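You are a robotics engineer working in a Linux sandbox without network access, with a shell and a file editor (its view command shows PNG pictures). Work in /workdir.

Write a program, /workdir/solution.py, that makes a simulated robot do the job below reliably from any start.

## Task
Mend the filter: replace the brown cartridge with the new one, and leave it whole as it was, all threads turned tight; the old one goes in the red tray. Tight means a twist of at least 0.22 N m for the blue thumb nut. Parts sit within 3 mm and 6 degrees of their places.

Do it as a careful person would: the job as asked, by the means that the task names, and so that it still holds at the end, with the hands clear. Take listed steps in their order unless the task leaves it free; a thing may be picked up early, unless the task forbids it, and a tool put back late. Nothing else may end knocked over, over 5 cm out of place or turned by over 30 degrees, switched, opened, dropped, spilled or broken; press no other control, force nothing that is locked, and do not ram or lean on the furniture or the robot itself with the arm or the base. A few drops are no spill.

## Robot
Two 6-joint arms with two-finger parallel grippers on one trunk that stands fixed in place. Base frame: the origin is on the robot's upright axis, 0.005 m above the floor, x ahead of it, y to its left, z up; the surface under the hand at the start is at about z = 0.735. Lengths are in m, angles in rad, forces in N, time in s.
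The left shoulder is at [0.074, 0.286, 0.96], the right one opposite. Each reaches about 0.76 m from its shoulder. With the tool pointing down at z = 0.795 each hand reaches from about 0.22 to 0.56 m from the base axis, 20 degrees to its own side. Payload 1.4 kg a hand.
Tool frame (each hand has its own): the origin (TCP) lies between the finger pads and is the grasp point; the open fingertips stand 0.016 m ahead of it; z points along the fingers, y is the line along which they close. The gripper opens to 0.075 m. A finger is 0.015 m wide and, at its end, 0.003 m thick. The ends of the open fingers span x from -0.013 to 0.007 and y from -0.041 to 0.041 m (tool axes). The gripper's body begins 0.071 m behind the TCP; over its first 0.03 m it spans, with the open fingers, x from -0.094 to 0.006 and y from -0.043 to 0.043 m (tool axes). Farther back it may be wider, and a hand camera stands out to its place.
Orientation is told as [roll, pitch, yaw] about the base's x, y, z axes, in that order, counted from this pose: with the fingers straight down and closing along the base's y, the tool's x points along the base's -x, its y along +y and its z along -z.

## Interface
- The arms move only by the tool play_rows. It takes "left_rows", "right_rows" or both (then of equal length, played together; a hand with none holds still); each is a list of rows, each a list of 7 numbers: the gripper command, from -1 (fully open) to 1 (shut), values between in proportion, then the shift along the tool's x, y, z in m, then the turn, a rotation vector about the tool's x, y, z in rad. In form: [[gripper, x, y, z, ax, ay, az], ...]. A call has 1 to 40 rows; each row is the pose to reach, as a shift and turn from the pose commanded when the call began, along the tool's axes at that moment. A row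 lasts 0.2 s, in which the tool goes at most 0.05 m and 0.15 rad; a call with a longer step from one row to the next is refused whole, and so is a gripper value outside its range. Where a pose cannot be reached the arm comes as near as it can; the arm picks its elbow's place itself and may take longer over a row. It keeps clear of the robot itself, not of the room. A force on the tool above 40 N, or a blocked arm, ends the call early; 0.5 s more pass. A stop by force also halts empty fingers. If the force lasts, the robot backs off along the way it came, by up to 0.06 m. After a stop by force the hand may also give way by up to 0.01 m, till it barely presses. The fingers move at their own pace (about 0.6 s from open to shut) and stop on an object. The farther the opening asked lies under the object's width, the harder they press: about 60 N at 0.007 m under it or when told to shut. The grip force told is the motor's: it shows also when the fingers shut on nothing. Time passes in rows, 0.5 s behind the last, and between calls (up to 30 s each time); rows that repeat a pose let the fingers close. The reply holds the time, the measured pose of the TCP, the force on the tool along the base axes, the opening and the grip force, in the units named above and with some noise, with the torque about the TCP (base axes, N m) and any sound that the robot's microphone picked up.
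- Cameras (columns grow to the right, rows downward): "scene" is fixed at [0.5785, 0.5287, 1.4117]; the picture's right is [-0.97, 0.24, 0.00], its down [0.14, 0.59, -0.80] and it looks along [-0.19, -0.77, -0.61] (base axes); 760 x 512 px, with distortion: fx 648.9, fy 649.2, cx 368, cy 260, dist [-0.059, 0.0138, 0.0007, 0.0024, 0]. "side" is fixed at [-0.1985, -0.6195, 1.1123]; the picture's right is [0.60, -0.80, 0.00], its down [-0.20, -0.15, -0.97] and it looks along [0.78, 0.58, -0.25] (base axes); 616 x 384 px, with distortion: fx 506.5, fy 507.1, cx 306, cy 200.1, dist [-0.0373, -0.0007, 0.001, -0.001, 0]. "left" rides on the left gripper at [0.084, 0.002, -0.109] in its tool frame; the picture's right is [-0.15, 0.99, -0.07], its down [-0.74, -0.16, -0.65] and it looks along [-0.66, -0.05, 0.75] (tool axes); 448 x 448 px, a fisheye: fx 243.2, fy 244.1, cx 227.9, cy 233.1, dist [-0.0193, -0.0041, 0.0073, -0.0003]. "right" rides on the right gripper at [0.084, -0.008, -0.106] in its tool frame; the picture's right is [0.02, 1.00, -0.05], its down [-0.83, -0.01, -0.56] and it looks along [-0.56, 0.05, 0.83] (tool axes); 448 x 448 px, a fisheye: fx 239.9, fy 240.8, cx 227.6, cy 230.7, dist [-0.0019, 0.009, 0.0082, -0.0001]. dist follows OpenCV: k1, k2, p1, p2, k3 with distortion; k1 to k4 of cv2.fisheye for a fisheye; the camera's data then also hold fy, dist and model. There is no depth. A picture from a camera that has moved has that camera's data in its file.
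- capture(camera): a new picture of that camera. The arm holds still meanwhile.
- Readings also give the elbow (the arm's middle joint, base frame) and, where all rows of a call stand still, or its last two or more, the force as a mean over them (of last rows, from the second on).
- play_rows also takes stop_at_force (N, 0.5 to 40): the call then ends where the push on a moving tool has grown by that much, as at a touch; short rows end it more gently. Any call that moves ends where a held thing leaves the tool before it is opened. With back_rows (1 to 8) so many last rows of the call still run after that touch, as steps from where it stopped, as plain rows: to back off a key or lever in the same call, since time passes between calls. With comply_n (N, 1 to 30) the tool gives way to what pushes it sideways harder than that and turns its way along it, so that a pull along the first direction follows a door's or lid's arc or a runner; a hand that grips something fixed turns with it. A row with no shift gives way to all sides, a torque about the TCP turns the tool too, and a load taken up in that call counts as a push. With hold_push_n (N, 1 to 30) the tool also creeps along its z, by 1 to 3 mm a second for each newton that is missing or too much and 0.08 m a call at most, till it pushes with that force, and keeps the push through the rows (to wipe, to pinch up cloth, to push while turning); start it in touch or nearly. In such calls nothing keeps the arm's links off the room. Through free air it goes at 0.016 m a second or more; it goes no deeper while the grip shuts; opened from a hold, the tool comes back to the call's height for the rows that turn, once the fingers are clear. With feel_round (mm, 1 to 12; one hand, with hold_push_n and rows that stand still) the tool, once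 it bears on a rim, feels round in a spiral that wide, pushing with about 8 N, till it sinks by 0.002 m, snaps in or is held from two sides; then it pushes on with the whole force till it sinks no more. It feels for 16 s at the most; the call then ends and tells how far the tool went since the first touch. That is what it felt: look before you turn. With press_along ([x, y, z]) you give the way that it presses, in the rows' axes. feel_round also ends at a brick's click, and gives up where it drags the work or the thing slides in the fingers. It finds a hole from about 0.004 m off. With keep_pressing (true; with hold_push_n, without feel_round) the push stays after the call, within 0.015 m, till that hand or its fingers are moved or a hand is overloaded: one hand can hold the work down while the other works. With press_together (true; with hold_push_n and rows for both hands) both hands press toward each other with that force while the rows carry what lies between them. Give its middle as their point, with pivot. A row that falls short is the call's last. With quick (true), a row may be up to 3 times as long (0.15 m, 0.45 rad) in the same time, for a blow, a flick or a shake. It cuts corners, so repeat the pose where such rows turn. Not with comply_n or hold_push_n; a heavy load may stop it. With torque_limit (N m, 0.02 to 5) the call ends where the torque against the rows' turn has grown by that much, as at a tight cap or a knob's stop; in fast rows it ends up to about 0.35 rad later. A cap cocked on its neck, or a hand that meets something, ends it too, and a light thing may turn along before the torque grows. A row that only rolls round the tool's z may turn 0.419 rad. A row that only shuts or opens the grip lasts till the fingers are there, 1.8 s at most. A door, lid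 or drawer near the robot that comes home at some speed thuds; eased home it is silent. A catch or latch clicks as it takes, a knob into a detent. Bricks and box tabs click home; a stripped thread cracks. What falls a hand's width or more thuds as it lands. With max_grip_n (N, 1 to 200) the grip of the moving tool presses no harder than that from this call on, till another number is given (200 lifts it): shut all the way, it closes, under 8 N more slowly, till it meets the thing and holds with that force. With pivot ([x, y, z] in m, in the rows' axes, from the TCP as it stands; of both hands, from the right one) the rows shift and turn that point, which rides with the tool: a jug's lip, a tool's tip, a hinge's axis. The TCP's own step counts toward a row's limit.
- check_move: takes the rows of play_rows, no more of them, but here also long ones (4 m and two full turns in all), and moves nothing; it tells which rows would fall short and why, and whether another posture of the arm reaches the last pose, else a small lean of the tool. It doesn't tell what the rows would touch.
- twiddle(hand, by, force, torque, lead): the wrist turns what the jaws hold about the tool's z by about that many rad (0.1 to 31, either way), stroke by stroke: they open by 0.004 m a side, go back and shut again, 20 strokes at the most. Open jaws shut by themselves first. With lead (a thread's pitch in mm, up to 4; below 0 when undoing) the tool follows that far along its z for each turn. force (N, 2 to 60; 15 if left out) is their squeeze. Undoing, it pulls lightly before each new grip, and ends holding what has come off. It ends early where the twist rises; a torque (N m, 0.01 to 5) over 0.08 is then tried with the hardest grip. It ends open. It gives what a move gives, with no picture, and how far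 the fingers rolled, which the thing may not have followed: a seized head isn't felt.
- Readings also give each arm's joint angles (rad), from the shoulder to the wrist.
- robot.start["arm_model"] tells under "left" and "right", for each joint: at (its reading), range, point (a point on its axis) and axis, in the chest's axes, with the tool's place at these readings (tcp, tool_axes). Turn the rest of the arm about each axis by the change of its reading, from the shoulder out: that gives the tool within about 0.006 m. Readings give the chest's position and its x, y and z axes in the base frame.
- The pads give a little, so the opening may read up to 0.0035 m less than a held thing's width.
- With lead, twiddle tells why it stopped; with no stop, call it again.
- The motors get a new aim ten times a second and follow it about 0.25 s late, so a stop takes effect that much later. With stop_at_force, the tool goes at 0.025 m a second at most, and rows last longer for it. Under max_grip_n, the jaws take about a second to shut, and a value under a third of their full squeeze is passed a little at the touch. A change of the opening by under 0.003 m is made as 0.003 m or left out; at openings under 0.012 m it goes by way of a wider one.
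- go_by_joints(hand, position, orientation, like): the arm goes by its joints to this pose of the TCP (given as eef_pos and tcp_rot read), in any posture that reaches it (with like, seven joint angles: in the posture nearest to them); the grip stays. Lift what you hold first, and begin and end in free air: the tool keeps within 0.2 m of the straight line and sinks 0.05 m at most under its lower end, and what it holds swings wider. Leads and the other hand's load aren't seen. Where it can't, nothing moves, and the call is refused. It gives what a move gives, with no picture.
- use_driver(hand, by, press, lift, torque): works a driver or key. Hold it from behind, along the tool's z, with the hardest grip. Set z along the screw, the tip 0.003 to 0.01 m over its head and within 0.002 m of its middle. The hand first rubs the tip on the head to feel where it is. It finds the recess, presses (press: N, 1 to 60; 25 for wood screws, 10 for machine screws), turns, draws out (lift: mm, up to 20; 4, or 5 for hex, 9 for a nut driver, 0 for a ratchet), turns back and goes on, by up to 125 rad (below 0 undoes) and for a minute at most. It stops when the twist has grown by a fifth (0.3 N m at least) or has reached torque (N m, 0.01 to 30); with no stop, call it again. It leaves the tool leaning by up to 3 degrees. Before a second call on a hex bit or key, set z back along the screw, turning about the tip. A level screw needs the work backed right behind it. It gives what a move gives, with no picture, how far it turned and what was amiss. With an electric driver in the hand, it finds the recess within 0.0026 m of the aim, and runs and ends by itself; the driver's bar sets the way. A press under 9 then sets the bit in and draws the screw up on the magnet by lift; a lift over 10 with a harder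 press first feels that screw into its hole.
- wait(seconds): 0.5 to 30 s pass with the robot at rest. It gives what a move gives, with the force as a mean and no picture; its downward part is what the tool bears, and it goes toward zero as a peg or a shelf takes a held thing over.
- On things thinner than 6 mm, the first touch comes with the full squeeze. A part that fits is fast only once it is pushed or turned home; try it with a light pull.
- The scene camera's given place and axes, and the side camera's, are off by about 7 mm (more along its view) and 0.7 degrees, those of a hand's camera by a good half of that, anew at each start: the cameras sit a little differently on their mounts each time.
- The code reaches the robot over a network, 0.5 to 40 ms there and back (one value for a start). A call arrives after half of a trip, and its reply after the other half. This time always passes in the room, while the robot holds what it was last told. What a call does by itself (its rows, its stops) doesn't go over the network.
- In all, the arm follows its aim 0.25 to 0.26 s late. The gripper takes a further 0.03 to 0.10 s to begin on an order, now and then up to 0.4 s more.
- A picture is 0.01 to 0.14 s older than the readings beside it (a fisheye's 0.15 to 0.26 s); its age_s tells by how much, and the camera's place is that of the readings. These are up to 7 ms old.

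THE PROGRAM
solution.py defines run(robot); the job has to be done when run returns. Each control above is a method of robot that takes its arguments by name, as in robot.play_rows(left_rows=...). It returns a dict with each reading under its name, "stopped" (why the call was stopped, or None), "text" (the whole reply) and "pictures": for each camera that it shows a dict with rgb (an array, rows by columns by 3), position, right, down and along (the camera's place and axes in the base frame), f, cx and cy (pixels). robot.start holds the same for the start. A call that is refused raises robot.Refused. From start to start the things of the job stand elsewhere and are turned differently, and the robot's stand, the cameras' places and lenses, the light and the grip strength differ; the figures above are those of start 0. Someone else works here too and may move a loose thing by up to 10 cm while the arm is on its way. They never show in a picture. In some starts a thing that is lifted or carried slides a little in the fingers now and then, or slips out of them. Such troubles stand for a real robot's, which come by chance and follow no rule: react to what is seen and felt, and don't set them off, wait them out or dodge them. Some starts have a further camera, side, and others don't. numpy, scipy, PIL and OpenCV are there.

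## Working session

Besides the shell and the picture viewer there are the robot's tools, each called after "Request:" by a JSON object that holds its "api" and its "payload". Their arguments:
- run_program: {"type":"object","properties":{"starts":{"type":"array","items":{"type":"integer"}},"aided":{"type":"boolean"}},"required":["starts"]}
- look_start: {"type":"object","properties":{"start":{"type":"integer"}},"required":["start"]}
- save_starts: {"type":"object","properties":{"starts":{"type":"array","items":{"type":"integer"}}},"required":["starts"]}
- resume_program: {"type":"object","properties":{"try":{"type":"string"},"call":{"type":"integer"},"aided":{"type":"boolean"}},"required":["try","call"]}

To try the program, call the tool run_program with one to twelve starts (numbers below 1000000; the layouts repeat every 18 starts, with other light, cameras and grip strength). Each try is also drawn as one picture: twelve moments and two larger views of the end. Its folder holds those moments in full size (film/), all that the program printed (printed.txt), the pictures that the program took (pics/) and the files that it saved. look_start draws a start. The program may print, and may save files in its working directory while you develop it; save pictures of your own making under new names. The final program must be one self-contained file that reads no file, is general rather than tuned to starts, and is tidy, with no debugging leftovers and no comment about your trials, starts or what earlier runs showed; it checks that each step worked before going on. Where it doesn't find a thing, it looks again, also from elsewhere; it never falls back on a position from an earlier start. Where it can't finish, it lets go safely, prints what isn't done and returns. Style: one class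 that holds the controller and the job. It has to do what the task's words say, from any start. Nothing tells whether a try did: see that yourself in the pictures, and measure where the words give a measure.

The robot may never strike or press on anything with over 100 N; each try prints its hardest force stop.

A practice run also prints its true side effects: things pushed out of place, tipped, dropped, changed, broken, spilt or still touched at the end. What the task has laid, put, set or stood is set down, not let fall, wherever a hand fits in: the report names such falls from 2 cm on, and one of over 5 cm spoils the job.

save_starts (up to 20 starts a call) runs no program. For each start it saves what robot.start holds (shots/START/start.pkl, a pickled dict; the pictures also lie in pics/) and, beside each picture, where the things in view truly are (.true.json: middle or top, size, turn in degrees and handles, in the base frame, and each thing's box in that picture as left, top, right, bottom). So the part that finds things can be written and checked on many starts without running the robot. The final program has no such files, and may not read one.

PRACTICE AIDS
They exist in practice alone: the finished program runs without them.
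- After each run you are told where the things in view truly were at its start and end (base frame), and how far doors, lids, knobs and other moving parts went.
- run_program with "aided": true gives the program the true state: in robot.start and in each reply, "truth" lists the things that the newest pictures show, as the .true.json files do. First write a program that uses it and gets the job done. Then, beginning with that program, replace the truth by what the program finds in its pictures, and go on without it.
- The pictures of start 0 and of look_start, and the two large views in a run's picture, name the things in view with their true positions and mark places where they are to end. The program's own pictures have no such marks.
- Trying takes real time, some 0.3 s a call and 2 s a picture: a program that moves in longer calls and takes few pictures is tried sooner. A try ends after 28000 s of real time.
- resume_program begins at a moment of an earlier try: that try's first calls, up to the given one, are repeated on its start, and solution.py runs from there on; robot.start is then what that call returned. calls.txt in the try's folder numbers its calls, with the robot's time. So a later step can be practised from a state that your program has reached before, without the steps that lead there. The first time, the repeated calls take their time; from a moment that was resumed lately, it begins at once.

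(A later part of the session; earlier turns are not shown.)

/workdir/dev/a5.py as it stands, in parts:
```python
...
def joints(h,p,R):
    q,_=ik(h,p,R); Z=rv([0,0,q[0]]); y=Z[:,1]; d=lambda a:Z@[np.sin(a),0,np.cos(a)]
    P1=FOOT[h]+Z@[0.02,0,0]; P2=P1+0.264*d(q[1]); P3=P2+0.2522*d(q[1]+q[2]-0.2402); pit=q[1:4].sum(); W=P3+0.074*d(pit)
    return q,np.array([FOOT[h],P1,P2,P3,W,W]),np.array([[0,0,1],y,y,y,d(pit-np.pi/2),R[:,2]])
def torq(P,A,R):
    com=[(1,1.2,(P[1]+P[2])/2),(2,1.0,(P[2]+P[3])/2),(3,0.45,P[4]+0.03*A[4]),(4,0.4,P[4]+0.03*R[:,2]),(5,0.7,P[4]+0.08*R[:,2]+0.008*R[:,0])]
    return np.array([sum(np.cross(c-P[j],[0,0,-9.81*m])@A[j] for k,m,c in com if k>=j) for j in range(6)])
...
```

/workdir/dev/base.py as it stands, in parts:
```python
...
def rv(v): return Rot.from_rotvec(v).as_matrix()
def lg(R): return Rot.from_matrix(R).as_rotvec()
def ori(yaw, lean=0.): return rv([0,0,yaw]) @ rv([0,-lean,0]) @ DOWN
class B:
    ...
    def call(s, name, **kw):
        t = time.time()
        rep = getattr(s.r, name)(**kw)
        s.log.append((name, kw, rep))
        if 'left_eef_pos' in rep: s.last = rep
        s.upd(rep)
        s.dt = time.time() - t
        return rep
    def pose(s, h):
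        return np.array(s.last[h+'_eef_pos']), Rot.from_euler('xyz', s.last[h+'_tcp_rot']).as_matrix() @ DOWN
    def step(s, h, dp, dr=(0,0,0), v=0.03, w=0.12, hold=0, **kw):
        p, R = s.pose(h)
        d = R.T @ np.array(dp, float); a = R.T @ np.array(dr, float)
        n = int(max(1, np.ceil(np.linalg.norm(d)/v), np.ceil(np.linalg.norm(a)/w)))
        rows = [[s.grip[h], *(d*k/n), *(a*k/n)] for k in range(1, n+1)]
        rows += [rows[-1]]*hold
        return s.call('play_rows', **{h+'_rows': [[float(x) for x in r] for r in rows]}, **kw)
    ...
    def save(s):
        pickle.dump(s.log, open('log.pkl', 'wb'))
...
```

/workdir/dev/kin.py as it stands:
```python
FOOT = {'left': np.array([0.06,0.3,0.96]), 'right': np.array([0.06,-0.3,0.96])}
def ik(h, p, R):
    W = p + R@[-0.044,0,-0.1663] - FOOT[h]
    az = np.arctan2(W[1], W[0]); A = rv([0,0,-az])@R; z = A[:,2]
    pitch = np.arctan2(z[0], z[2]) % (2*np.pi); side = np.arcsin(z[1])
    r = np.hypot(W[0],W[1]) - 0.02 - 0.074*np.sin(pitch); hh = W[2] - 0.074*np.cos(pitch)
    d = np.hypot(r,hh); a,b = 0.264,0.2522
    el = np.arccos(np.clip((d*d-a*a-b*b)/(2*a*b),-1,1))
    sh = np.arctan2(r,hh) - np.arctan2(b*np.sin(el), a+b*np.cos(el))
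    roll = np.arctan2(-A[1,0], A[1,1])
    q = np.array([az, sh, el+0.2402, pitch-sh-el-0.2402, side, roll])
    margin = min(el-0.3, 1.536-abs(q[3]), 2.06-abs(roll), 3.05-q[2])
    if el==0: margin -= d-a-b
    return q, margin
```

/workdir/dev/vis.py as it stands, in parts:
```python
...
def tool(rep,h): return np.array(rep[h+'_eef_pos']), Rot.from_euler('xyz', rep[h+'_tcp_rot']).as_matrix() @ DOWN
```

View /workdir/pics/m.png

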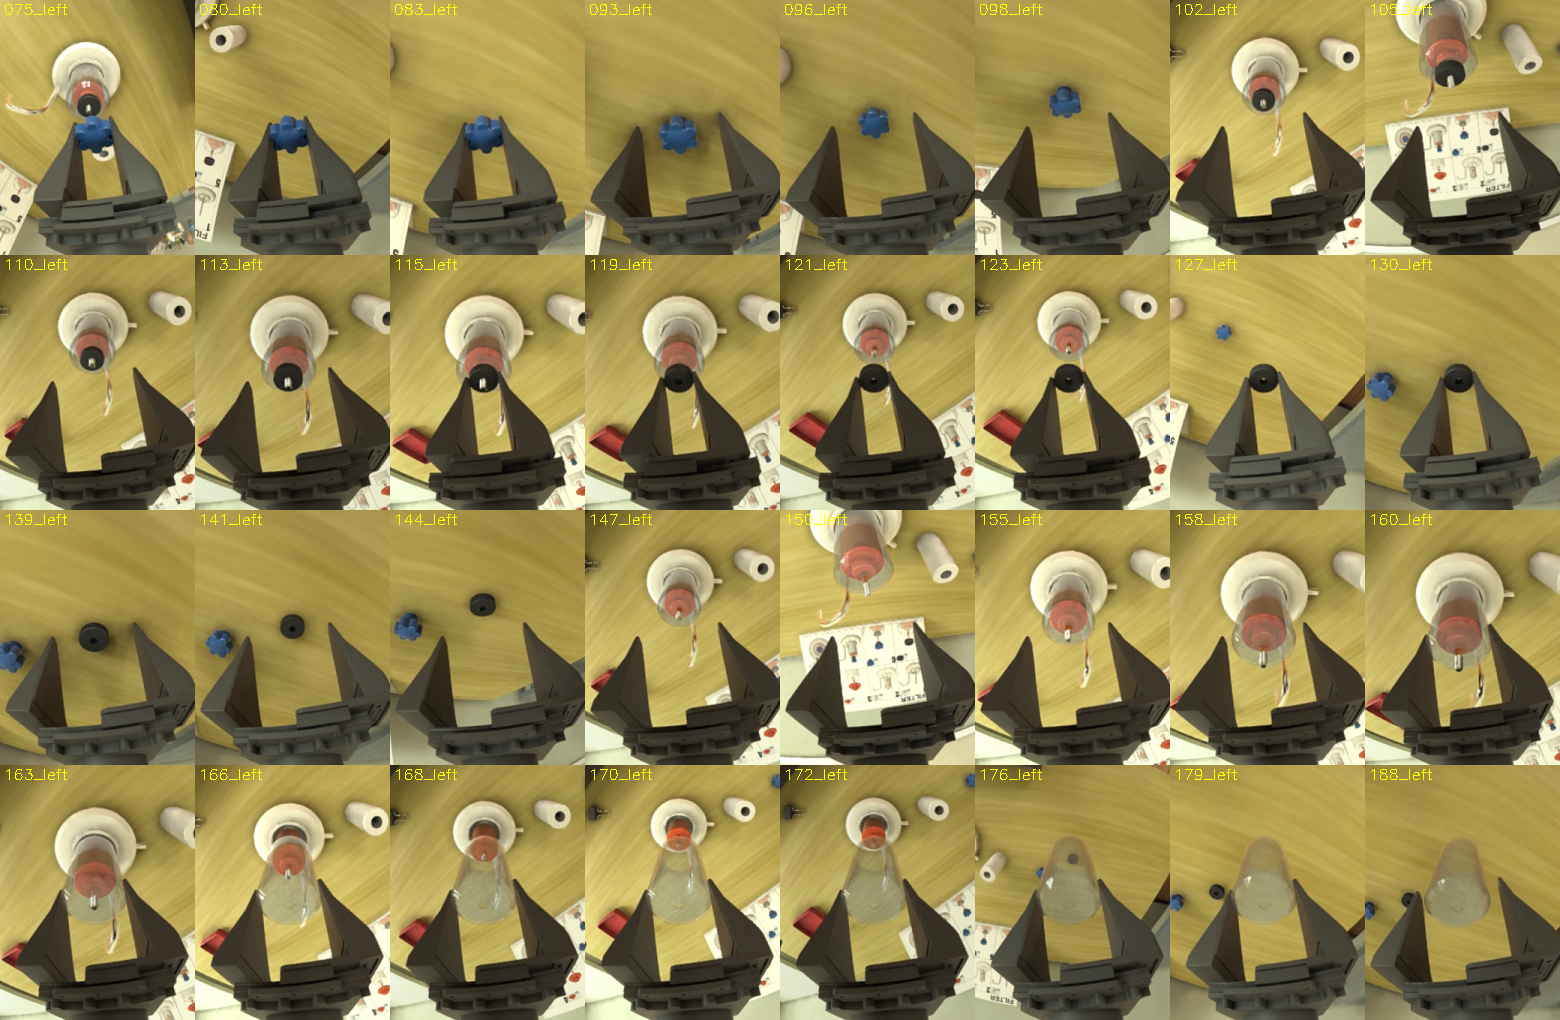

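View /workdir/pics/m2.png

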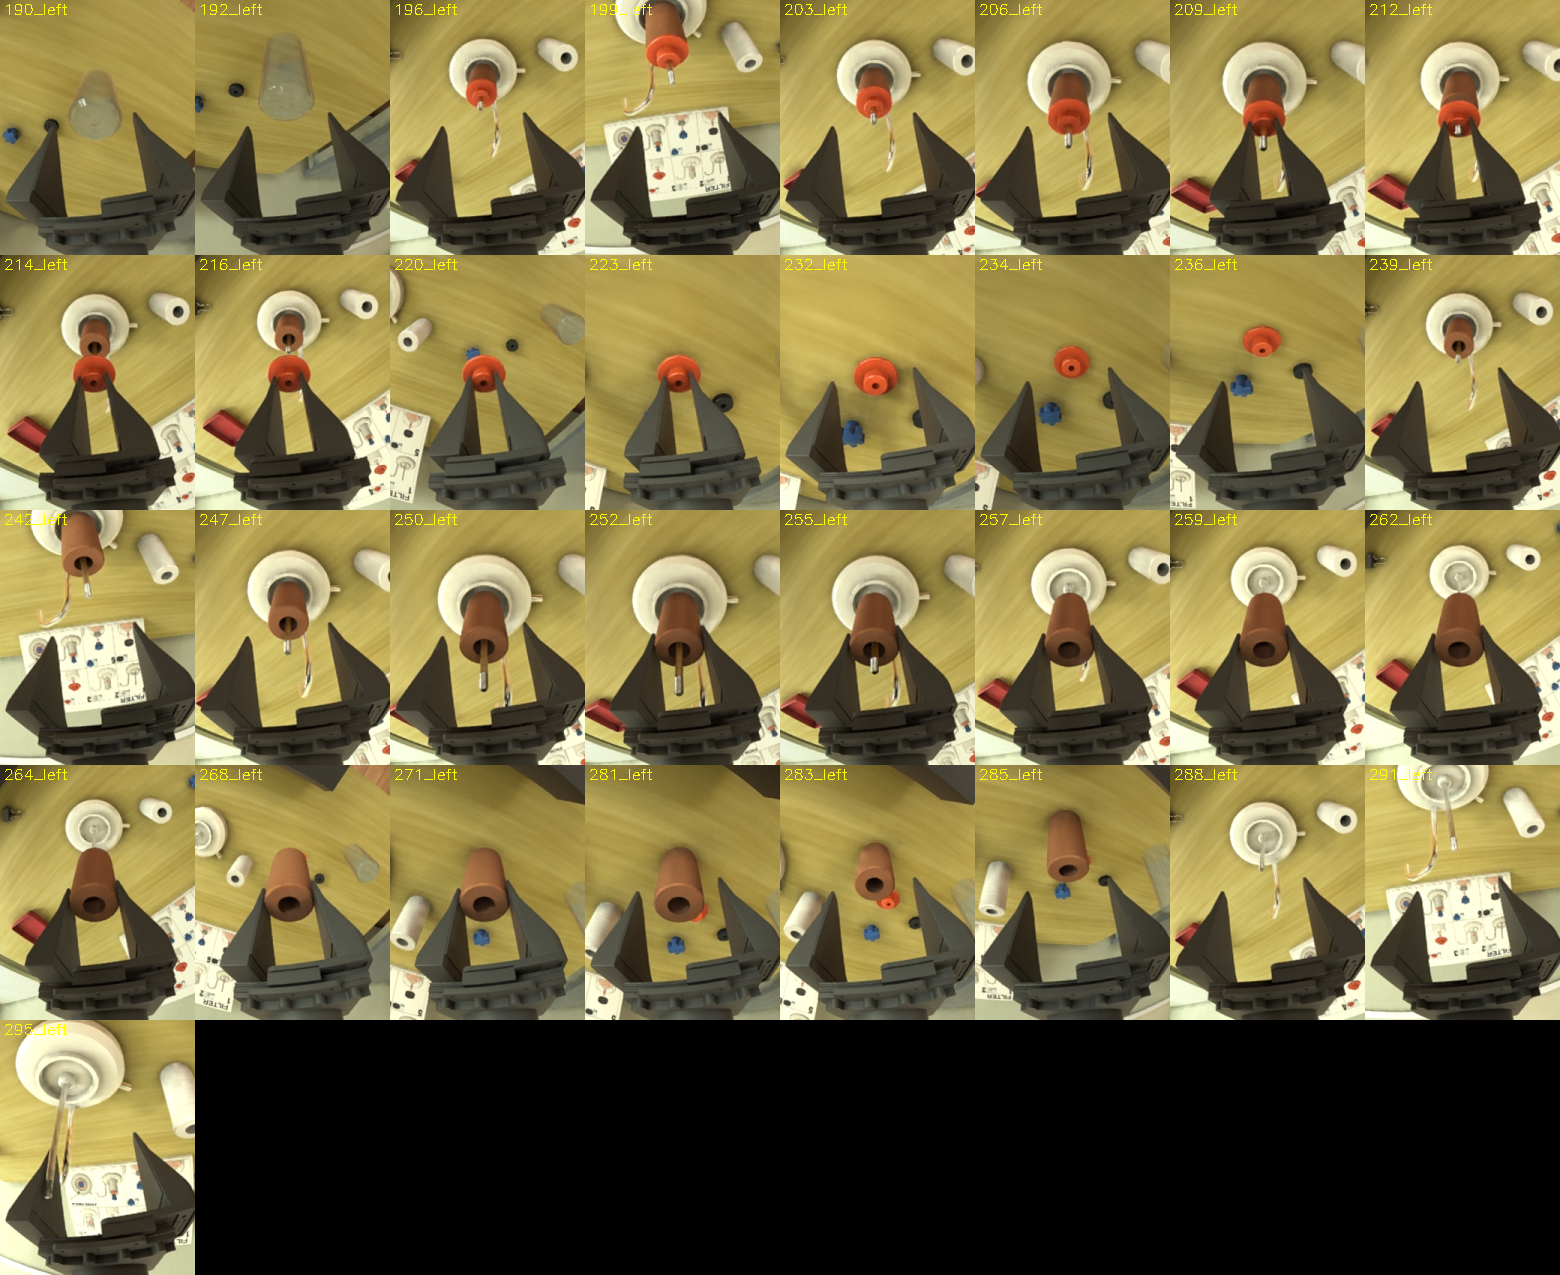

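```bash
cd /workdir; cat dev/base.py dev/kin.py > solution.py; cat >> solution.py <<'E'
def fk(h,q):
    Z=rv([0,0,q[0]]); d=lambda a:Z@[np.sin(a),0,np.cos(a)]; pit=q[1:4].sum()
    W=FOOT[h]+Z@[0.02,0,0]+0.264*d(q[1])+0.2522*d(q[1]+q[2]-0.2402)+0.074*d(pit)
    R=Z@rv([0,pit,0])@rv([-q[4],0,0])@rv([0,0,-q[5]])
    return W-R@[-0.044,0,-0.1663],R
def run(robot):
    b = B(robot); h='left'; out=[]
    try:
        P,Q=np.array([0.42,0.25,1.0]),ori(-0.1,0.35)
        p,R=b.pose(h); b.step(h,P-p,lg(Q@R.T)); c=ik(h,P,Q)[0]
        def go(cs):
            nonlocal c
            p,R=fk(h,c); rows=[]
            for x in cs:
                p1,R1=fk(h,x); rows.append([-1.,*map(float,R.T@(p1-p)),*map(float,lg(R.T@R1))])
            rep=b.call('play_rows',left_rows=rows); c=cs[-1].copy()
            out.append((c.copy(),ik(h,*b.pose(h))[0],rep['left_joint angles'],rep['left_force'],rep['left_moment']))
        for s in [1]*6+[0]+[-1]*12+[0]+[1]*10: go([c+s*0.003*np.array([1,1,1,2,2,2])])
        for s in (-1,1,-1,1):
            for n in (1,4): go([c+s*0.04*(k+1)/n for k in range(n)]); go([c])
        pickle.dump(out,open('out.pkl','wb'))
    finally: b.save()
E
python3 - <<'E'
exec(open('solution.py').read())
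p,R=np.array([0.42,0.2,0.9]),ori(0.6,0.3)
q=ik('left',p,R)[0]; print(fk('left',q)[0]-p, fk('left',q)[1]-R)
E
cat > dev/a6.py <<'E'
from a5 import *
for ri in range(len(G)):
    VV=[v for v in V if v['ri']==ri]; print('run',ri,len(VV)); rows=[]
    for v in VV:
        p,R=tool(v['rep'],v['h']); q,P,A=joints(v['h'],p,R); tau=torq(P,A,R)
        dR=v['R']@v['R0'].T; e=np.r_[v['p']-v['p0'],lg(dR)]
        Bc=np.kron(np.eye(2),v['R']); C=Bc@v['cov']@Bc.T*2+np.diag([0.0003**2]*3+[0.001**2]*3)
        rows.append((v,q,P,A,R,tau,np.linalg.inv(np.linalg.cholesky(C)),p))
    def pred(x,r,use):
        v,q,P,A,R,tau,Wt,p=r
        dq=x[:6]+use[0]*x[12:18]*tau+use[1]*x[18:24]*np.tanh(tau/0.03)+use[2]*x[24:30]*(q-[0,0.5,1.3,1,0,0])
        c=v['p0']+R@x[6:9]; M=rv(R@x[9:12])@v['R0']
        for j in range(5,-1,-1): T=rv(A[j]*dq[j]); c=P[j]+T@(c-P[j]); M=T@M
        return np.r_[v['p']-c-use[3]*x[30:33],lg(v['R']@M.T)]
    sg=np.r_[[0.03]*3,[0.06]*3,[0.005]*3,[0.008]*3,[0.005,0.005,0.005,0.03,0.03,0.03],[0.01]*6,[0.02]*6,[0.01]*3]
    for use in([0,0,0,0],[0,0,0,1],[1,0,0,0],[0,1,0,0],[0,0,1,0],[1,1,0,0],[1,1,1,1]):
        f=lambda x:np.concatenate([r[6]@pred(x,r,use) for r in rows]+[x/sg])
        s=least_squares(f,0*sg,x_scale=sg,loss='soft_l1',f_scale=2,max_nfev=15); x=s.x
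        res=np.array([pred(x,r,use) for r in rows]); tcp=res[:,:3]+np.cross(res[:,3:],[r[7]-r[0]['p0'] for r in rows])
        print(use,'cost %.0f'%s.cost,'mm',(np.median(abs(tcp),0)*1480).round(1),'deg',np.degrees(np.median(abs(res[:,3:]),0)*1.48).round(2),'off',np.degrees(x[:6]).round(1),'cam',(x[6:9]*1000).round(1),np.degrees(x[9:12]).round(1),*[np.degrees(x[12+6*i:18+6*i]).round(2) for i in range(3) if use[i] and sum(use)<3], (x[30:]*1000).round(1) if use[3] else '')
E
cd /workdir; time python3 dev/a6.py
```

```text
[ 0. -0. -0.] [[-0. -0.  0.]
 [-0.  0.  0.]
 [-0. -0. -0.]]
run 0 22
[0, 0, 0, 0] cost 1910 mm [3.6 5.1 2. ] deg [0.28 0.34 1.28] off [ 0.4 -0.7 -1.   1.4 -0.5  5.9] cam [11.2 -3.4 -7. ] [-0.7  0.2  0.2] 
[0, 0, 0, 1] cost 1425 mm [1.7 2.9 1.4] deg [0.36 0.22 1.29] off [ 2.   1.2 -1.  -0.6 -0.4  7.3] cam [  3.    2.6 -15.1] [0.1 0.2 0. ] [ -1.3 -21.5   1.4]
[1, 0, 0, 0] cost 1688 mm [3.6 5.3 1.6] deg [0.24 0.4  0.92] off [ 0.5 -2.7 -2.   1.9 -1.1  6.2] cam [ 8.5 -3.  -1.1] [-1.2 -0.8  0.1] [-0.    0.17  0.17  1.16  6.02  0.14] 
[0, 1, 0, 0] cost 1881 mm [3.8 4.9 2. ] deg [0.41 0.3  1.15] off [ 0.4 -0.5 -1.   1.8 -0.6  6. ] cam [10.5 -3.1 -5.5] [-0.9 -0.4  0.2] [ 0.   -0.06 -0.11  0.05  0.45  0.69] 
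[0, 0, 1, 0] cost 1435 mm [1.5 4.7 2. ] deg [0.38 0.28 0.93] off [-0.6 -2.2  1.6  0.1 -0.9  6.1] cam [ 6.8  0.1 -5.8] [-1.   0.1  0.1] [ 1.5  -0.03 -1.52 -1.64 -1.46  0.94] 
[1, 1, 0, 0] cost 1686 mm [3.6 5.6 1.5] deg [0.27 0.33 0.95] off [ 0.5 -2.5 -1.7  1.8 -1.1  6.2] cam [ 8.2 -3.2 -0.9] [-1.2 -0.8  0.1] [0.   0.17 0.15 1.18 5.52 0.13] [ 0.   -0.23 -0.17  0.05  0.11  0.5 ] 
[1, 1, 1, 1] cost 1222 mm [1.6 2.6 1.3] deg [0.17 0.28 0.72] off [ 1.6 -2.4 -0.5 -0.9 -0.7  7.4] cam [ 7.4  0.8 -4.8] [-0.2  0.2  0.1] [  1.4 -16.7   9.8]
run 1 26
[0, 0, 0, 0] cost 802 mm [2.1 3.4 2.1] deg [0.36 0.18 0.82] off [ 0.8 -0.8  1.  -1.4 -1.4 -0.3] cam [ 5.6 -1.1  1.2] [-0.6 -0.2  0. ] 
[0, 0, 0, 1] cost 382 mm [1.5 1.4 1. ] deg [0.17 0.18 0.54] off [ 1.8  0.3 -0.5 -1.2 -1.2  0.4] cam [2.  4.3 4.2] [-0.1 -0.  -0.1] [-12.2 -11.1   0.7]
[1, 0, 0, 0] cost 735 mm [1.8 3.4 1.4] deg [0.21 0.16 0.76] off [ 0.6 -2.3  3.  -1.7 -1.3 -0.4] cam [ 4.3 -0.2  3.5] [-0.6 -0.4 -0. ] [-0.    0.11 -0.28  0.58  1.32  0.3 ] 
[0, 1, 0, 0] cost 781 mm [2.  3.8 2. ] deg [0.33 0.17 0.76] off [ 0.8 -0.6  0.8 -1.  -1.4 -0.2] cam [ 4.9 -1.   2.1] [-0.7 -0.6  0. ] [ 0.   -0.07  0.09 -0.03  0.36  1.05] 
[0, 0, 1, 0] cost 608 mm [1.5 2.4 1.1] deg [0.41 0.28 1.03] off [ 0.9 -1.5  1.6 -1.2 -1.4 -0.2] cam [ 3.8 -0.1  5.1] [-0.6 -0.2 -0. ] [ 1.24  1.64  0.61  0.11 -0.05  0.06] 
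[1, 1, 0, 0] cost 722 mm [1.7 3.4 1.5] deg [0.3  0.16 0.7 ] off [ 0.6 -2.   2.8 -1.7 -1.2 -0.4] cam [ 4.  -0.1  3.6] [-0.6 -0.5 -0. ] [ 0.    0.11 -0.28  0.67  0.06  0.24] [ 0.   -0.2   0.25 -0.05  0.37  1.46] 
[1, 1, 1, 1] cost 294 mm [1.  1.3 0.8] deg [0.2  0.13 0.73] off [ 1.8 -0.4 -0.8 -1.9 -1.1  0.5] cam [3.7 3.6 6.8] [ 0.   0.1 -0.1] [-10.9  -9.7   4.6]
run 2 24
[0, 0, 0, 0] cost 694 mm [2.6 2.5 1.9] deg [0.51 0.37 1.03] off [-1.  -0.1 -0.7  0.9  2.   1.1] cam [-2.4  1.1  0.1] [-0.5  0.1 -0. ] 
[0, 0, 0, 1] cost 612 mm [2.  1.5 1.7] deg [0.37 0.31 1.02] off [-0.1  0.4 -0.4  0.2  2.1  1.6] cam [-3.3  1.8  0.2] [-0.3  0.1 -0. ] [-2.3 -6.9  3.3]
[1, 0, 0, 0] cost 674 mm [2.9 2.4 1.7] deg [0.53 0.27 1.06] off [-1.   0.5 -0.9  1.1  2.   1. ] cam [-2.   1.2  1.5] [-0.6 -0.  -0. ] [ 0.   -0.07 -0.01  0.5   0.64  0.28] 
[0, 1, 0, 0] cost 689 mm [2.5 2.4 1.9] deg [0.51 0.34 1.03] off [-1.  -0.1 -0.6  1.   2.   1.1] cam [-2.5  1.   0.3] [-0.5  0.1 -0. ] [ 0.   -0.01 -0.07  0.02  0.07  2.17] 
[0, 0, 1, 0] cost 623 mm [2.5 1.7 1.6] deg [0.51 0.25 0.82] off [-1.1 -0.3 -0.8  1.   2.   0.8] cam [-2.3  1.3  1.1] [-0.6  0.3 -0. ] [ 0.58 -0.21  0.14 -0.37  0.05  0.37] 
[1, 1, 0, 0] cost 670 mm [2.9 2.3 1.7] deg [0.49 0.28 1.07] off [-1.   0.4 -0.9  1.   2.   1. ] cam [-2.   1.2  1.4] [-0.6 -0.  -0. ] [-0.   -0.07 -0.    0.52  0.09  0.26] [ 0.    0.05 -0.1   0.01  0.11  1.67] 
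[1, 1, 1, 1] cost 538 mm [1.5 1.3 2.1] deg [0.39 0.23 0.88] off [-0.2  0.6 -1.4 -0.   2.1  1.3] cam [-2.3  1.9  3.2] [-0.3  0.3 -0. ] [-2.8 -6.6  6.8]
run 3 25
[0, 0, 0, 0] cost 527 mm [1.8 1.9 1.4] deg [0.28 0.4  0.38] off [-0.7  0.2 -0.5  1.1  2.4 -1.1] cam [-4.9  0.4 -3.1] [ 0.3 -0.4 -0.1] 
[0, 0, 0, 1] cost 489 mm [1.3 1.7 1.3] deg [0.2  0.32 0.28] off [-0.3  0.1 -0.7  1.2  2.5 -0.7] cam [-5.4  1.2 -4.1] [ 0.4 -0.3 -0.1] [-0.9 -3.7 -1.8]
[1, 0, 0, 0] cost 489 mm [1.8 1.9 1.2] deg [0.18 0.28 0.37] off [-0.7  0.4  0.5  1.2  2.3 -1. ] cam [-3.7 -0.1 -1.4] [ 0.2 -0.4 -0.1] [ 0.   -0.03 -0.29  0.6   0.06 -0.11] 
[0, 1, 0, 0] cost 523 mm [2.  2.  1.4] deg [0.26 0.38 0.23] off [-0.7  0.2 -0.5  1.2  2.5 -1.1] cam [-5.3  0.4 -2.8] [ 0.3 -0.6 -0.1] [-0.    0.02 -0.05  0.09  0.17 -0.5 ] 
[0, 0, 1, 0] cost 424 mm [1.1 1.5 0.7] deg [0.2  0.3  0.25] off [-0.6  0.1 -1.   1.4  2.2 -1. ] cam [-4.4  0.4 -1.1] [-0.  -0.3 -0.1] [ 0.41  0.74  0.81 -0.04  0.31  0.01] 
[1, 1, 0, 0] cost 488 mm [1.9 2.  1.2] deg [0.19 0.29 0.32] off [-0.6  0.4  0.4  1.2  2.3 -1. ] cam [-3.8 -0.1 -1.3] [ 0.2 -0.5 -0.1] [-0.   -0.03 -0.28  0.57 -0.37 -0.11] [ 0.    0.04  0.05  0.06  0.12 -0.44] 
[1, 1, 1, 1] cost 384 mm [0.6 1.4 0.6] deg [0.19 0.26 0.14] off [-0.3  0.2 -1.7  1.3  2.2 -0.7] cam [-4.3  1.2 -1.1] [ 0.1 -0.2 -0.1] [-0.3 -3.6 -0.6]
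run 4 24
[0, 0, 0, 0] cost 1037 mm [1.7 5.  2.5] deg [0.21 0.35 0.62] off [ 0.2 -2.8  3.5 -4.  -0.9 -0.9] cam [  7.2   3.3 -11.5] [-0.  -0.3 -0.1] 
[0, 0, 0, 1] cost 580 mm [1.  2.4 0.9] deg [0.21 0.4  0.66] off [ 0.4  0.1  0.9 -4.5 -1.1 -0.8] cam [ 2.7  1.3 -8.2] [-0.1 -0.1 -0. ] [-17.8   1.1   8.3]
[1, 0, 0, 0] cost 935 mm [1.2 6.1 1.9] deg [0.21 0.49 0.76] off [ 0.2 -4.7  4.8 -3.5 -0.7 -1. ] cam [ 5.2  2.6 -8.2] [ 0.1 -0.8 -0.1] [-0.    0.16 -0.19  0.27  3.01  0.13] 
[0, 1, 0, 0] cost 1023 mm [1.6 4.6 2.7] deg [0.24 0.31 0.68] off [ 0.1 -2.5  3.  -3.4 -0.9 -1. ] cam [  6.7   3.3 -10.2] [-0.  -0.7 -0.1] [-0.   -0.23  0.26 -0.09  0.33 -0.16] 
[0, 0, 1, 0] cost 707 mm [1.3 3.7 1.2] deg [0.21 0.45 0.95] off [ 0.3 -3.9  4.4 -3.7 -0.9 -1. ] cam [ 4.1  2.6 -6.5] [-0.1 -0.4 -0.1] [ 1.87  1.65 -0.04 -0.49 -0.77  0.11] 
[1, 1, 0, 0] cost 914 mm [1.1 5.4 2. ] deg [0.21 0.48 0.8 ] off [ 0.2 -4.5  4.5 -3.1 -0.7 -1.1] cam [ 4.7  2.6 -7.3] [ 0.2 -1.2 -0.1] [ 0.    0.17 -0.21  0.3   2.29  0.04] [ 0.   -0.31  0.31 -0.08  0.4   0.16] 
[1, 1, 1, 1] cost 424 mm [1.1 2.2 0.9] deg [0.23 0.25 0.51] off [ 0.5  0.7 -1.4 -4.5 -1.1 -1. ] cam [ 2.9  1.6 -6.4] [-0.3  0.1 -0.1] [-22.3  -0.5  10.2]
run 5 24
[0, 0, 0, 0] cost 685 mm [1.6 3.2 1.2] deg [0.2  0.38 0.94] off [-1.4 -0.4  0.3 -0.2  3.3 -0. ] cam [ 2.6  1.7 -5.6] [-0.3 -0.2 -0.1] 
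[0, 0, 0, 1] cost 537 mm [1.1 2.2 1.1] deg [0.18 0.4  0.92] off [-0.5  0.2  0.  -0.7  3.3  0.7] cam [ 0.3  2.9 -5.8] [ 0.1 -0.1 -0.1] [-4.2 -7.9  1.3]
[1, 0, 0, 0] cost 648 mm [2.  3.1 1.3] deg [0.17 0.3  0.84] off [-1.4 -0.7  0.1 -0.   3.2 -0. ] cam [ 1.8  1.6 -4.5] [-0.3 -0.6 -0.1] [-0.    0.03  0.04  0.17  2.04 -0.13] 
[0, 1, 0, 0] cost 679 mm [1.6 3.2 1.1] deg [0.22 0.38 0.9 ] off [-1.4 -0.3  0.3 -0.1  3.2 -0. ] cam [ 2.3  1.7 -5.2] [-0.3 -0.4 -0.1] [-0.   -0.04  0.03 -0.    0.17 -0.61] 
[0, 0, 1, 0] cost 582 mm [1.2 2.1 1. ] deg [0.16 0.45 1.39] off [-1.5 -0.8  0.7 -0.3  3.2  0.1] cam [ 1.6  1.8 -4.3] [-0.2 -0.1 -0. ] [ 0.96  1.    0.43  0.27  0.1  -0.03] 
[1, 1, 0, 0] cost 647 mm [2.  3.1 1.3] deg [0.16 0.3  0.85] off [-1.4 -0.7  0.1 -0.   3.2 -0. ] cam [ 1.8  1.6 -4.5] [-0.3 -0.6 -0.1] [ 0.    0.03  0.03  0.17  2.14 -0.12] [-0.   -0.07  0.02 -0.   -0.03 -0.49] 
[1, 1, 1, 1] cost 446 mm [1.  2.5 0.8] deg [0.19 0.26 0.86] off [-0.6 -2.1 -0.3 -0.8  3.3  0.6] cam [ 1.2  2.8 -2.6] [ 0.1 -0.1 -0.1] [-5.4 -8.   3.8]
real	0m41.507s
user	0m41.341s
sys	0m0.060s
```

Request:
{"api": "run_program", "payload": {"starts": [0,2,4,5], "aided": true}}

```text
start 0: the program crashed; ended at 24 s after 32 calls; force stops 0; side effects: none; picture: runs/009_start0/film.png
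truly, at the start (base frame, m): white filter base middle [0.466, -0.036, 0.813], turned -116.0 degrees; new cartridge middle [0.63, -0.037, 0.778], turned 57.0 degrees; orange pressure plate middle [0.459, -0.021, 0.854], turned -116.0 degrees; clear flask middle [0.459, -0.021, 0.815], turned -116.0 degrees; black sealing washer middle [0.459, -0.021, 0.874], turned -116.0 degrees; blue thumb nut middle [0.459, -0.021, 0.893], turned -18.0 degrees; brown cartridge middle [0.459, -0.021, 0.804], turned -116.0 degrees; scrap top [0.389, -0.24, 0.739], turned 79.0 degrees; binder clip middle [0.255, -0.085, 0.744], turned -87.0 degrees; red tray middle [0.389, -0.24, 0.749], turned 79.0 degrees
truly, at the end (base frame, m): white filter base middle [0.466, -0.036, 0.813], turned -116.0 degrees; new cartridge middle [0.63, -0.037, 0.778], turned 57.0 degrees; orange pressure plate middle [0.459, -0.021, 0.854], turned -116.0 degrees; clear flask middle [0.459, -0.021, 0.815], turned -116.0 degrees; black sealing washer middle [0.459, -0.021, 0.874], turned -116.0 degrees; blue thumb nut middle [0.459, -0.021, 0.893], turned -18.0 degrees; brown cartridge middle [0.459, -0.021, 0.804], turned -116.0 degrees; scrap top [0.389, -0.24, 0.739], turned 79.0 degrees; binder clip middle [0.255, -0.085, 0.744], turned -87.0 degrees; red tray middle [0.389, -0.24, 0.749], turned 79.0 degrees
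Traceback (most recent call last):
  File "solution.py", line 88, in run
    for n in (1,4): go([c+s*0.04*(k+1)/n for k in range(n)]); go([c])
                    ~~^^^^^^^^^^^^^^^^^^^^^^^^^^^^^^^^^^^^^^
  File "solution.py", line 84, in go
    rep=b.call('play_rows',left_rows=rows); c=cs[-1].copy()
  File "solution.py", line 21, in call
    rep = getattr(s.r, name)(**kw)
Refused: row 1 steps farther than a row can; nothing moved

start 2: the program crashed; ended at 23 s after 32 calls; force stops 0; side effects: none; picture: runs/009_start2/film.png
truly, at the start (base frame, m): white filter base middle [0.452, 0.362, 0.808], turned -47.0 degrees; new cartridge middle [0.424, 0.575, 0.773], turned -60.0 degrees; orange pressure plate middle [0.435, 0.362, 0.849], turned -47.0 degrees; clear flask middle [0.435, 0.362, 0.81], turned -47.0 degrees; black sealing washer middle [0.435, 0.362, 0.869], turned -47.0 degrees; blue thumb nut middle [0.435, 0.362, 0.887], turned -47.0 degrees; brown cartridge middle [0.435, 0.362, 0.799], turned -47.0 degrees; scrap top [0.525, 0.159, 0.734], turned 41.0 degrees; binder clip middle [0.216, 0.202, 0.746], turned 158.0 degrees; red tray middle [0.525, 0.159, 0.744], turned 41.0 degrees
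truly, at the end (base frame, m): white filter base middle [0.452, 0.362, 0.808], turned -47.0 degrees; new cartridge middle [0.424, 0.575, 0.773], turned -60.0 degrees; orange pressure plate middle [0.435, 0.362, 0.849], turned -47.0 degrees; clear flask middle [0.435, 0.362, 0.81], turned -47.0 degrees; black sealing washer middle [0.435, 0.362, 0.869], turned -47.0 degrees; blue thumb nut middle [0.435, 0.362, 0.887], turned -47.0 degrees; brown cartridge middle [0.435, 0.362, 0.799], turned -47.0 degrees; scrap top [0.525, 0.159, 0.734], turned 41.0 degrees; red tray middle [0.525, 0.159, 0.744], turned 41.0 degrees; binder clip middle [0.216, 0.202, 0.746], turned 158.0 degrees; leaflet middle [0.767, 0.448, 0.863], turned -80.0 degrees
Traceback (most recent call last):
  File "solution.py", line 88, in run
    for n in (1,4): go([c+s*0.04*(k+1)/n for k in range(n)]); go([c])
                    ~~^^^^^^^^^^^^^^^^^^^^^^^^^^^^^^^^^^^^^^
  File "solution.py", line 84, in go
    rep=b.call('play_rows',left_rows=rows); c=cs[-1].copy()
  File "solution.py", line 21, in call
    rep = getattr(s.r, name)(**kw)
Refused: row 1 steps farther than a row can; nothing moved

start 4: the program crashed; ended at 24 s after 32 calls; force stops 0; side effects: none; picture: runs/009_start4/film.png
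truly, at the start (base frame, m): white filter base middle [0.461, 0.221, 0.817], turned 16.0 degrees; new cartridge middle [0.535, 0.464, 0.782], turned -100.0 degrees; orange pressure plate middle [0.454, 0.206, 0.858], turned 16.0 degrees; clear flask middle [0.454, 0.206, 0.819], turned 16.0 degrees; black sealing washer middle [0.454, 0.206, 0.878], turned 16.0 degrees; blue thumb nut middle [0.454, 0.206, 0.897], turned 154.0 degrees; brown cartridge middle [0.454, 0.206, 0.808], turned 16.0 degrees; scrap top [0.514, -0.124, 0.743], turned -83.0 degrees; red tray middle [0.514, -0.124, 0.753], turned -83.0 degrees; binder clip middle [0.169, 0.195, 0.748], turned -60.0 degrees; leaflet middle [0.71, 0.196, 0.872], turned -84.0 degrees
truly, at the end (base frame, m): white filter base middle [0.461, 0.221, 0.817], turned 16.0 degrees; new cartridge middle [0.535, 0.464, 0.782], turned -100.0 degrees; orange pressure plate middle [0.454, 0.206, 0.858], turned 16.0 degrees; clear flask middle [0.454, 0.206, 0.819], turned 16.0 degrees; black sealing washer middle [0.454, 0.206, 0.878], turned 16.0 degrees; blue thumb nut middle [0.454, 0.206, 0.897], turned 154.0 degrees; brown cartridge middle [0.454, 0.206, 0.808], turned 16.0 degrees; scrap top [0.514, -0.124, 0.743], turned -83.0 degrees; red tray middle [0.514, -0.124, 0.753], turned -83.0 degrees; leaflet middle [0.71, 0.196, 0.872], turned -84.0 degrees; binder clip middle [0.169, 0.195, 0.748], turned -60.0 degrees
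Traceback (most recent call last):
  File "solution.py", line 88, in run
    for n in (1,4): go([c+s*0.04*(k+1)/n for k in range(n)]); go([c])
                    ~~^^^^^^^^^^^^^^^^^^^^^^^^^^^^^^^^^^^^^^
  File "solution.py", line 84, in go
    rep=b.call('play_rows',left_rows=rows); c=cs[-1].copy()
  File "solution.py", line 21, in call
    rep = getattr(s.r, name)(**kw)
Refused: row 1 steps farther than a row can; nothing moved

start 5: the program crashed; ended at 23 s after 32 calls; force stops 0; side effects: none; picture: runs/009_start5/film.png
truly, at the start (base frame, m): white filter base middle [0.571, 0.256, 0.815], turned -57.0 degrees; new cartridge middle [0.526, 0.53, 0.78], turned 145.0 degrees; orange pressure plate middle [0.555, 0.258, 0.856], turned -57.0 degrees; clear flask middle [0.555, 0.258, 0.817], turned -57.0 degrees; black sealing washer middle [0.555, 0.258, 0.876], turned -57.0 degrees; blue thumb nut middle [0.555, 0.258, 0.896], turned -116.0 degrees; brown cartridge middle [0.555, 0.258, 0.806], turned -57.0 degrees; scrap top [0.518, 0.052, 0.741], turned 75.0 degrees; binder clip middle [0.262, 0.211, 0.746], turned -93.0 degrees; red tray middle [0.518, 0.052, 0.751], turned 75.0 degrees
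truly, at the end (base frame, m): white filter base middle [0.571, 0.256, 0.815], turned -57.0 degrees; new cartridge middle [0.526, 0.53, 0.78], turned 145.0 degrees; orange pressure plate middle [0.555, 0.258, 0.856], turned -57.0 degrees; clear flask middle [0.555, 0.258, 0.817], turned -57.0 degrees; black sealing washer middle [0.555, 0.258, 0.876], turned -57.0 degrees; blue thumb nut middle [0.555, 0.258, 0.896], turned -116.0 degrees; brown cartridge middle [0.555, 0.258, 0.806], turned -57.0 degrees; scrap top [0.518, 0.052, 0.741], turned 75.0 degrees; binder clip middle [0.262, 0.211, 0.746], turned -93.0 degrees; red tray middle [0.518, 0.052, 0.751], turned 75.0 degrees
Traceback (most recent call last):
  File "solution.py", line 88, in run
    for n in (1,4): go([c+s*0.04*(k+1)/n for k in range(n)]); go([c])
                    ~~^^^^^^^^^^^^^^^^^^^^^^^^^^^^^^^^^^^^^^
  File "solution.py", line 84, in go
    rep=b.call('play_rows',left_rows=rows); c=cs[-1].copy()
  File "solution.py", line 21, in call
    rep = getattr(s.r, name)(**kw)
Refused: row 1 steps farther than a row can; nothing moved
```

```bash
cd /workdir; python3 - <<'E'
import sys; sys.path.insert(0,'dev')
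from vis import *
exec(open('dev/kin.py').read())
Q=[]
for s in (0,2,4,5):
    log=pickle.load(open(f'runs/009_start{s}/log.pkl','rb'))
    q=np.array([r['left_joint angles'] for n,k,r in log[1:]])[:,[0,1,3,4,5,6]]*[-1,1,1,1,1,1]
    Q.append(np.round((q-q[0])*1000).astype(int))
    if s==0: F=np.array([r['left_force']+r['left_moment'] for n,k,r in log[1:]]); q2=np.array([ik('left',*tool(r,'left'))[0] for n,k,r in log[1:]]); print(q[0],q2[0]); q2=((q2-q2[0])*1000).round(1)
c=np.cumsum([0]+[1]*6+[0]+[-1]*12+[0]+[1]*10)*3
for i in range(len(c)): print('%3d'%c[i],*[' '.join('%3d'%x for x in q[i])+' |' for q in Q],q2[i,:3],F[i].round(2).tolist())
E
```

```text
[-0.138  0.19   1.524  1.073  1.59   0.033] [-0.1374  0.1895  1.525   1.0716  0.0197  0.0342]
  0   0   0   0   0   0   0 |   0   0   0   0   0   0 |   0   0   0   0   0   0 |   0   0   0   0   0   0 | [0. 0. 0.] [-0.1, -0.4, 1.0, 0.0, 0.06, 0.05]
  3   2   0   0   0   0   5 |   4   3   0   2   0   7 |   1   6   0   4   5   2 |   2   2   0  -5   4  -2 | [1.3 0.7 0.2] [-0.1, 0.4, -0.1, -0.02, -0.02, -0.02]
  6   2   5   5   2   2  12 |   4   3   2   2   9  14 |   1   8   0   6  12   9 |   4   5   2  -2   5   0 | [1.4 5.8 4.3] [-0.6, -0.6, -0.7, -0.01, -0.04, 0.0]
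  9   5   7   7  11   2  16 |   4   8   0  14  19  20 |   7  12   0  14  12  14 |   4   9   2   5  12   7 | [6.2 8.4 6.1] [-0.1, -0.3, 0.2, 0.0, -0.02, -0.02]
 12   7   9  12  13  12  21 |   7  14   2  16  19  27 |  10  20   0  25  16  18 |   5  12   2  12  17  12 | [ 5.8 10.  10.9] [0.9, -0.1, 1.6, -0.02, -0.01, -0.01]
 15  11  12  15  20  24  30 |   9  19   2  23  30  30 |  14  22   2  27  23  21 |   9  18   5  16  23  16 | [ 9.3 12.5 13.8] [-0.5, -0.2, -0.4, -0.06, -0.03, -0.03]
 18  14  12  21  23  24  35 |  18  24   4  33  30  37 |  15  24   2  37  31  30 |  12  18   7  21  28  19 | [12.5 15.  18.1] [0.7, -0.1, 0.4, -0.03, -0.04, -0.03]
 18  14  12  21  23  24  35 |  18  24   4  33  30  37 |  15  22   2  37  31  30 |  12  18   9  21  28  19 | [12.4 13.1 20.7] [0.1, 0.5, 0.3, -0.04, -0.01, -0.01]
 15  12  14  21  23  23  35 |  16  24   4  28  30  37 |  14  22   2  35  31  30 |  11  18   9  21  28  21 | [12.  15.  19.3] [-0.4, -1.2, 1.0, -0.01, -0.01, 0.05]
 12   9  16  21  23  23  33 |  14  24   4  28  28  35 |  14  22   2  30  30  26 |  11  18  10  12  26  18 | [ 8.2 17.  17.8] [-2.1, 0.2, -0.6, -0.01, 0.05, 0.02]
  9  11  14  17  16  12  28 |  12  22   2  18  28  30 |  14  22   0  20  21  18 |   9  16  10   9  26  14 | [10.1 14.8 17.4] [1.0, 0.2, 0.3, 0.03, 0.05, 0.03]
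  6   7  16  17  13  12  21 |  11  22   2  11  19  21 |  10  22   0  18  14  11 |   7  16  10   4  21   7 | [ 7.4 16.4 15. ] [-1.6, 1.0, -1.2, 0.0, 0.03, 0.01]
  3   7  14  14   9   2  16 |   5  22  -5  11  16  18 |   8  22   0   9  10   5 |   5  16  10  -2  14   0 | [ 6.1 16.2 10.6] [-1.3, 1.0, -1.8, 0.01, -0.05, 0.02]
  0   2  14  10   2   0   9 |   5  19  -9  -2   5   9 |   5  22  -5   7   7   0 |   2  12   9 -12   2  -7 | [ 0.8 16.2  8.8] [-0.1, 1.0, -1.1, 0.01, -0.01, 0.02]
 -3  -3  12   8  -7  -2   5 |   0  17  -9  -7   2   7 |   0  20  -9   0   4  -3 |  -2  11   2 -12  -2 -12 | [-3.2 12.5  7.8] [0.9, 0.5, -0.6, 0.02, 0.0, 0.01]
 -6  -3   4   8 -19 -12  -3 |  -3  17 -12  -9  -2  -1 |  -6  17  -9  -8   0  -7 |  -5   9   0 -23  -7 -19 | [-3.8  4.7  7.2] [2.0, 0.2, 0.2, 0.02, 0.05, 0.01]
 -9 -10   4   7 -24 -14  -7 |  -5  12 -14 -14 -14  -7 |  -7  13 -10 -12 -10 -12 |  -7   9  -9 -23 -12 -24 | [-10.3   4.6   2.9] [1.1, 1.0, -0.7, -0.01, -0.03, 0.03]
-12 -10   2   3 -24 -24 -14 |  -9  10 -17 -19 -16 -14 |  -7  10 -10 -19 -17 -17 |  -9   5  -9 -35 -19 -26 | [-11.4   2.    2.2] [-0.2, 0.3, -1.6, 0.0, 0.01, 0.03]
-15 -14  -2   1 -35 -26 -17 | -14   5 -23 -23 -19 -21 | -11  10 -14 -26 -23 -26 | -16   2  -9 -37 -26 -31 | [-14.   -1.7   3.2] [0.2, 0.4, -1.2, 0.02, 0.02, -0.01]
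-18 -14  -3  -2 -42 -37 -33 | -17   3 -23 -30 -30 -24 | -11   6 -19 -29 -31 -31 | -17  -2 -12 -45 -26 -38 | [-14.6  -3.8  -2.5] [0.4, 0.4, 0.3, 0.02, 0.02, 0.02]
-18 -14  -3  -2 -42 -37 -33 | -17   3 -23 -30 -30 -24 | -11   6 -19 -29 -31 -31 | -17  -2 -12 -45 -26 -38 | [-14.6  -3.8  -2.5] [0.7, -0.9, 0.0, 0.01, 0.01, 0.01]
-15 -14  -3  -4 -36 -35 -31 | -16   3 -23 -30 -30 -22 | -13   6 -19 -28 -28 -33 | -17  -2 -12 -44 -26 -38 | [-13.8  -2.9  -5.6] [0.5, 0.6, 0.3, -0.02, 0.01, 0.02]
-12 -10  -3  -4 -33 -35 -28 | -14   3 -21 -31 -28 -19 |  -7   6 -17 -24 -24 -30 | -12  -2 -12 -40 -26 -35 | [-11.6  -2.5  -5.3] [-1.0, -0.3, -0.7, -0.03, -0.02, 0.0]
 -9  -9  -3  -2 -29 -33 -19 | -16   3 -21 -26 -14 -10 |  -9   6 -21 -10 -21 -26 | -12  -2 -12 -35 -24 -35 | [-9.4 -2.1 -5.6] [1.4, -0.9, 1.2, -0.02, -0.01, 0.0]
 -6 -10  -3  -4 -22 -23 -12 | -10   3 -21 -16 -14 -10 |  -7   6 -21  -8 -17 -17 | -12   0 -12 -28 -12 -24 | [-10.8  -1.6  -4.8] [-0.3, -0.1, -0.6, -0.03, -0.05, -0.02]
 -3  -9  -3   0 -17 -14  -9 |  -3   3 -21 -12 -14  -7 |  -6   6 -21  -7 -12 -12 | -10  -2  -5 -26  -7 -19 | [-8.6 -2.7 -0.9] [-1.3, 0.9, -1.2, -0.03, -0.05, 0.0]
  0  -5  -3   0 -10 -12  -2 |  -3   3 -12  -7  -2   2 |  -6   6 -17   0  -2  -9 |  -9  -2   3 -24  -2 -12 | [-5.3 -1.5 -1.8] [-1.2, 0.7, -0.1, -0.03, -0.02, -0.02]
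  3  -2  -2   3  -3   0   5 |   0   5 -10   2  -2   7 |   0  10 -17  11   4   2 |  -5   0   2  -9   2  -9 | [-2.1 -1.   2.4] [-0.5, -0.3, 0.5, -0.04, 0.0, -0.05]
  6   2   2   5   0   0  12 |   2   5 -10   7   7  13 |   3  10 -12  11   5   5 |  -2   2   3  -7   7  -3 | [0.6 2.1 4.8] [0.5, -0.5, 0.7, -0.04, 0.02, -0.02]
  9   4   9  12  11  10  16 |   5   7  -7  11  17  20 |   7  15  -9  18  12  11 |   2   2   7  -5  12   4 | [ 2.7  9.5 10. ] [-1.4, 0.2, -0.6, -0.03, -0.01, 0.01]
 12   9   9  21  11  10  19 |   7  10  -7  16  19  28 |  10  19  -5  28  17  18 |   4   4  12   0  23  11 | [ 8.   8.1 18.7] [-0.4, -0.4, 0.7, 0.01, 0.0, -0.01]
```

```bash
cd /workdir; python3 - <<'E'
import sys; sys.path.insert(0,'dev')
from vis import *
log=pickle.load(open(f'runs/007_start1/log.pkl','rb'))
print(len(log)); off=297-(len(log)-1)
last=None
for i,(n,k,r) in enumerate(log):
    if 'left_eef_pos' in r: last=r
    if i+off in (115,119,121,123,160,163,166,168,170,172,209,212,214,216,252,255,257,259,262,264):
        T={t['name']:t for t in r['truth']}
        nm=['black sealing washer','clear flask','orange pressure plate','brown cartridge'][(i+off>150)+(i+off>200)+(i+off>240)]
        print(i+off,last['left_eef_pos'],last['left_tcp_rot'],T[nm]['centre'],T[nm]['tilt'],T[nm]['foot_top_z'],T['white filter base']['centre'])
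print(T['white filter base'])
E
head -60 runs/005_start1/calls.txt | tail -12 | cut -c1-200
```

```text
209
115 [0.3688, 0.2204, 0.9442] [-0.016, 0.003, -0.492] [0.368, 0.224, 0.877] 0 [0.872, 0.882] [0.384, 0.216, 0.815]
119 [0.3873, 0.2229, 0.9341] [0.005, -0.586, 0.284] [0.368, 0.224, 0.877] 0 [0.872, 0.882] [0.384, 0.216, 0.815]
121 [0.3695, 0.2219, 0.9333] [0.004, 0.0, -0.501] [0.368, 0.224, 0.877] 0 [0.872, 0.882] [0.384, 0.216, 0.815]
123 [0.3705, 0.2214, 0.932] [0.004, -0.003, -0.499] [0.368, 0.224, 0.877] 0 [0.872, 0.882] [0.384, 0.216, 0.815]
160 [0.3919, 0.2226, 0.9327] [0.014, -0.585, 0.279] [0.369, 0.224, 0.818] 0 [0.764, 0.872] [0.384, 0.216, 0.815]
163 [0.3676, 0.2214, 0.9003] [0.0, 0.005, -0.504] [0.369, 0.224, 0.818] 0 [0.764, 0.872] [0.384, 0.216, 0.815]
166 [0.3693, 0.2215, 0.8659] [-0.003, -0.002, -0.503] [0.369, 0.224, 0.818] 0 [0.764, 0.872] [0.384, 0.216, 0.815]
168 [0.3679, 0.2218, 0.8636] [-0.005, 0.009, -0.503] [0.369, 0.224, 0.818] 0 [0.764, 0.872] [0.384, 0.216, 0.815]
170 [0.3679, 0.2218, 0.8636] [-0.005, 0.009, -0.503] [0.369, 0.224, 0.818] 0 [0.764, 0.872] [0.384, 0.216, 0.815]
172 [0.3668, 0.2224, 0.8842] [-0.007, 0.021, -0.501] [0.368, 0.224, 0.838] 1 [0.783, 0.892] [0.384, 0.216, 0.815]
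209 [0.3679, 0.2215, 0.9117] [0.002, 0.002, -0.503] [0.369, 0.224, 0.857] 0 [0.849, 0.865] [0.384, 0.216, 0.815]
212 [0.3688, 0.2222, 0.8779] [-0.002, 0.003, -0.501] [0.369, 0.224, 0.857] 0 [0.849, 0.865] [0.384, 0.216, 0.815]
214 [0.3679, 0.2222, 0.8759] [-0.007, 0.004, -0.501] [0.369, 0.224, 0.857] 0 [0.849, 0.865] [0.384, 0.216, 0.815]
216 [0.3674, 0.2229, 0.8949] [-0.009, 0.013, -0.501] [0.369, 0.224, 0.875] 0 [0.867, 0.884] [0.384, 0.216, 0.815]
252 [0.3672, 0.2218, 0.8459] [-0.002, 0.006, -0.503] [0.369, 0.224, 0.806] 0 [0.764, 0.849] [0.384, 0.216, 0.815]
255 [0.3668, 0.222, 0.8438] [-0.002, 0.006, -0.505] [0.369, 0.224, 0.806] 0 [0.764, 0.849] [0.384, 0.216, 0.815]
257 [0.3652, 0.2232, 0.8649] [-0.005, 0.021, -0.503] [0.368, 0.224, 0.827] 0 [0.785, 0.87] [0.384, 0.216, 0.815]
259 [0.3705, 0.2219, 0.9113] [-0.002, 0.002, -0.497] [0.373, 0.222, 0.873] 1 [0.83, 0.916] [0.384, 0.216, 0.815]
262 [0.3698, 0.2217, 0.9509] [0.0, 0.0, -0.499] [0.372, 0.223, 0.913] 1 [0.87, 0.956] [0.384, 0.216, 0.815]
264 [0.3684, 0.2221, 0.9935] [0.0, -0.004, -0.499] [0.371, 0.223, 0.956] 1 [0.913, 0.999] [0.384, 0.216, 0.815]
{'name': 'white filter base', 'centre': [0.384, 0.216, 0.815], 'size': [0.15, 0.153, 0.155], 'yaw': -77.0, 'tilt': 0, 'foot_top_z': [0.738, 0.893]}
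49 84.2 s play_rows
50 84.3 s capture
51 85.0 s play_rows
52 87.7 s play_rows
53 89.3 s play_rows
54 92.6 s play_rows
55 93.5 s play_rows
56 93.6 s capture
57 94.3 s play_rows
58 97.0 s play_rows
59 98.6 s play_rows
60 100.9 s play_rows
```

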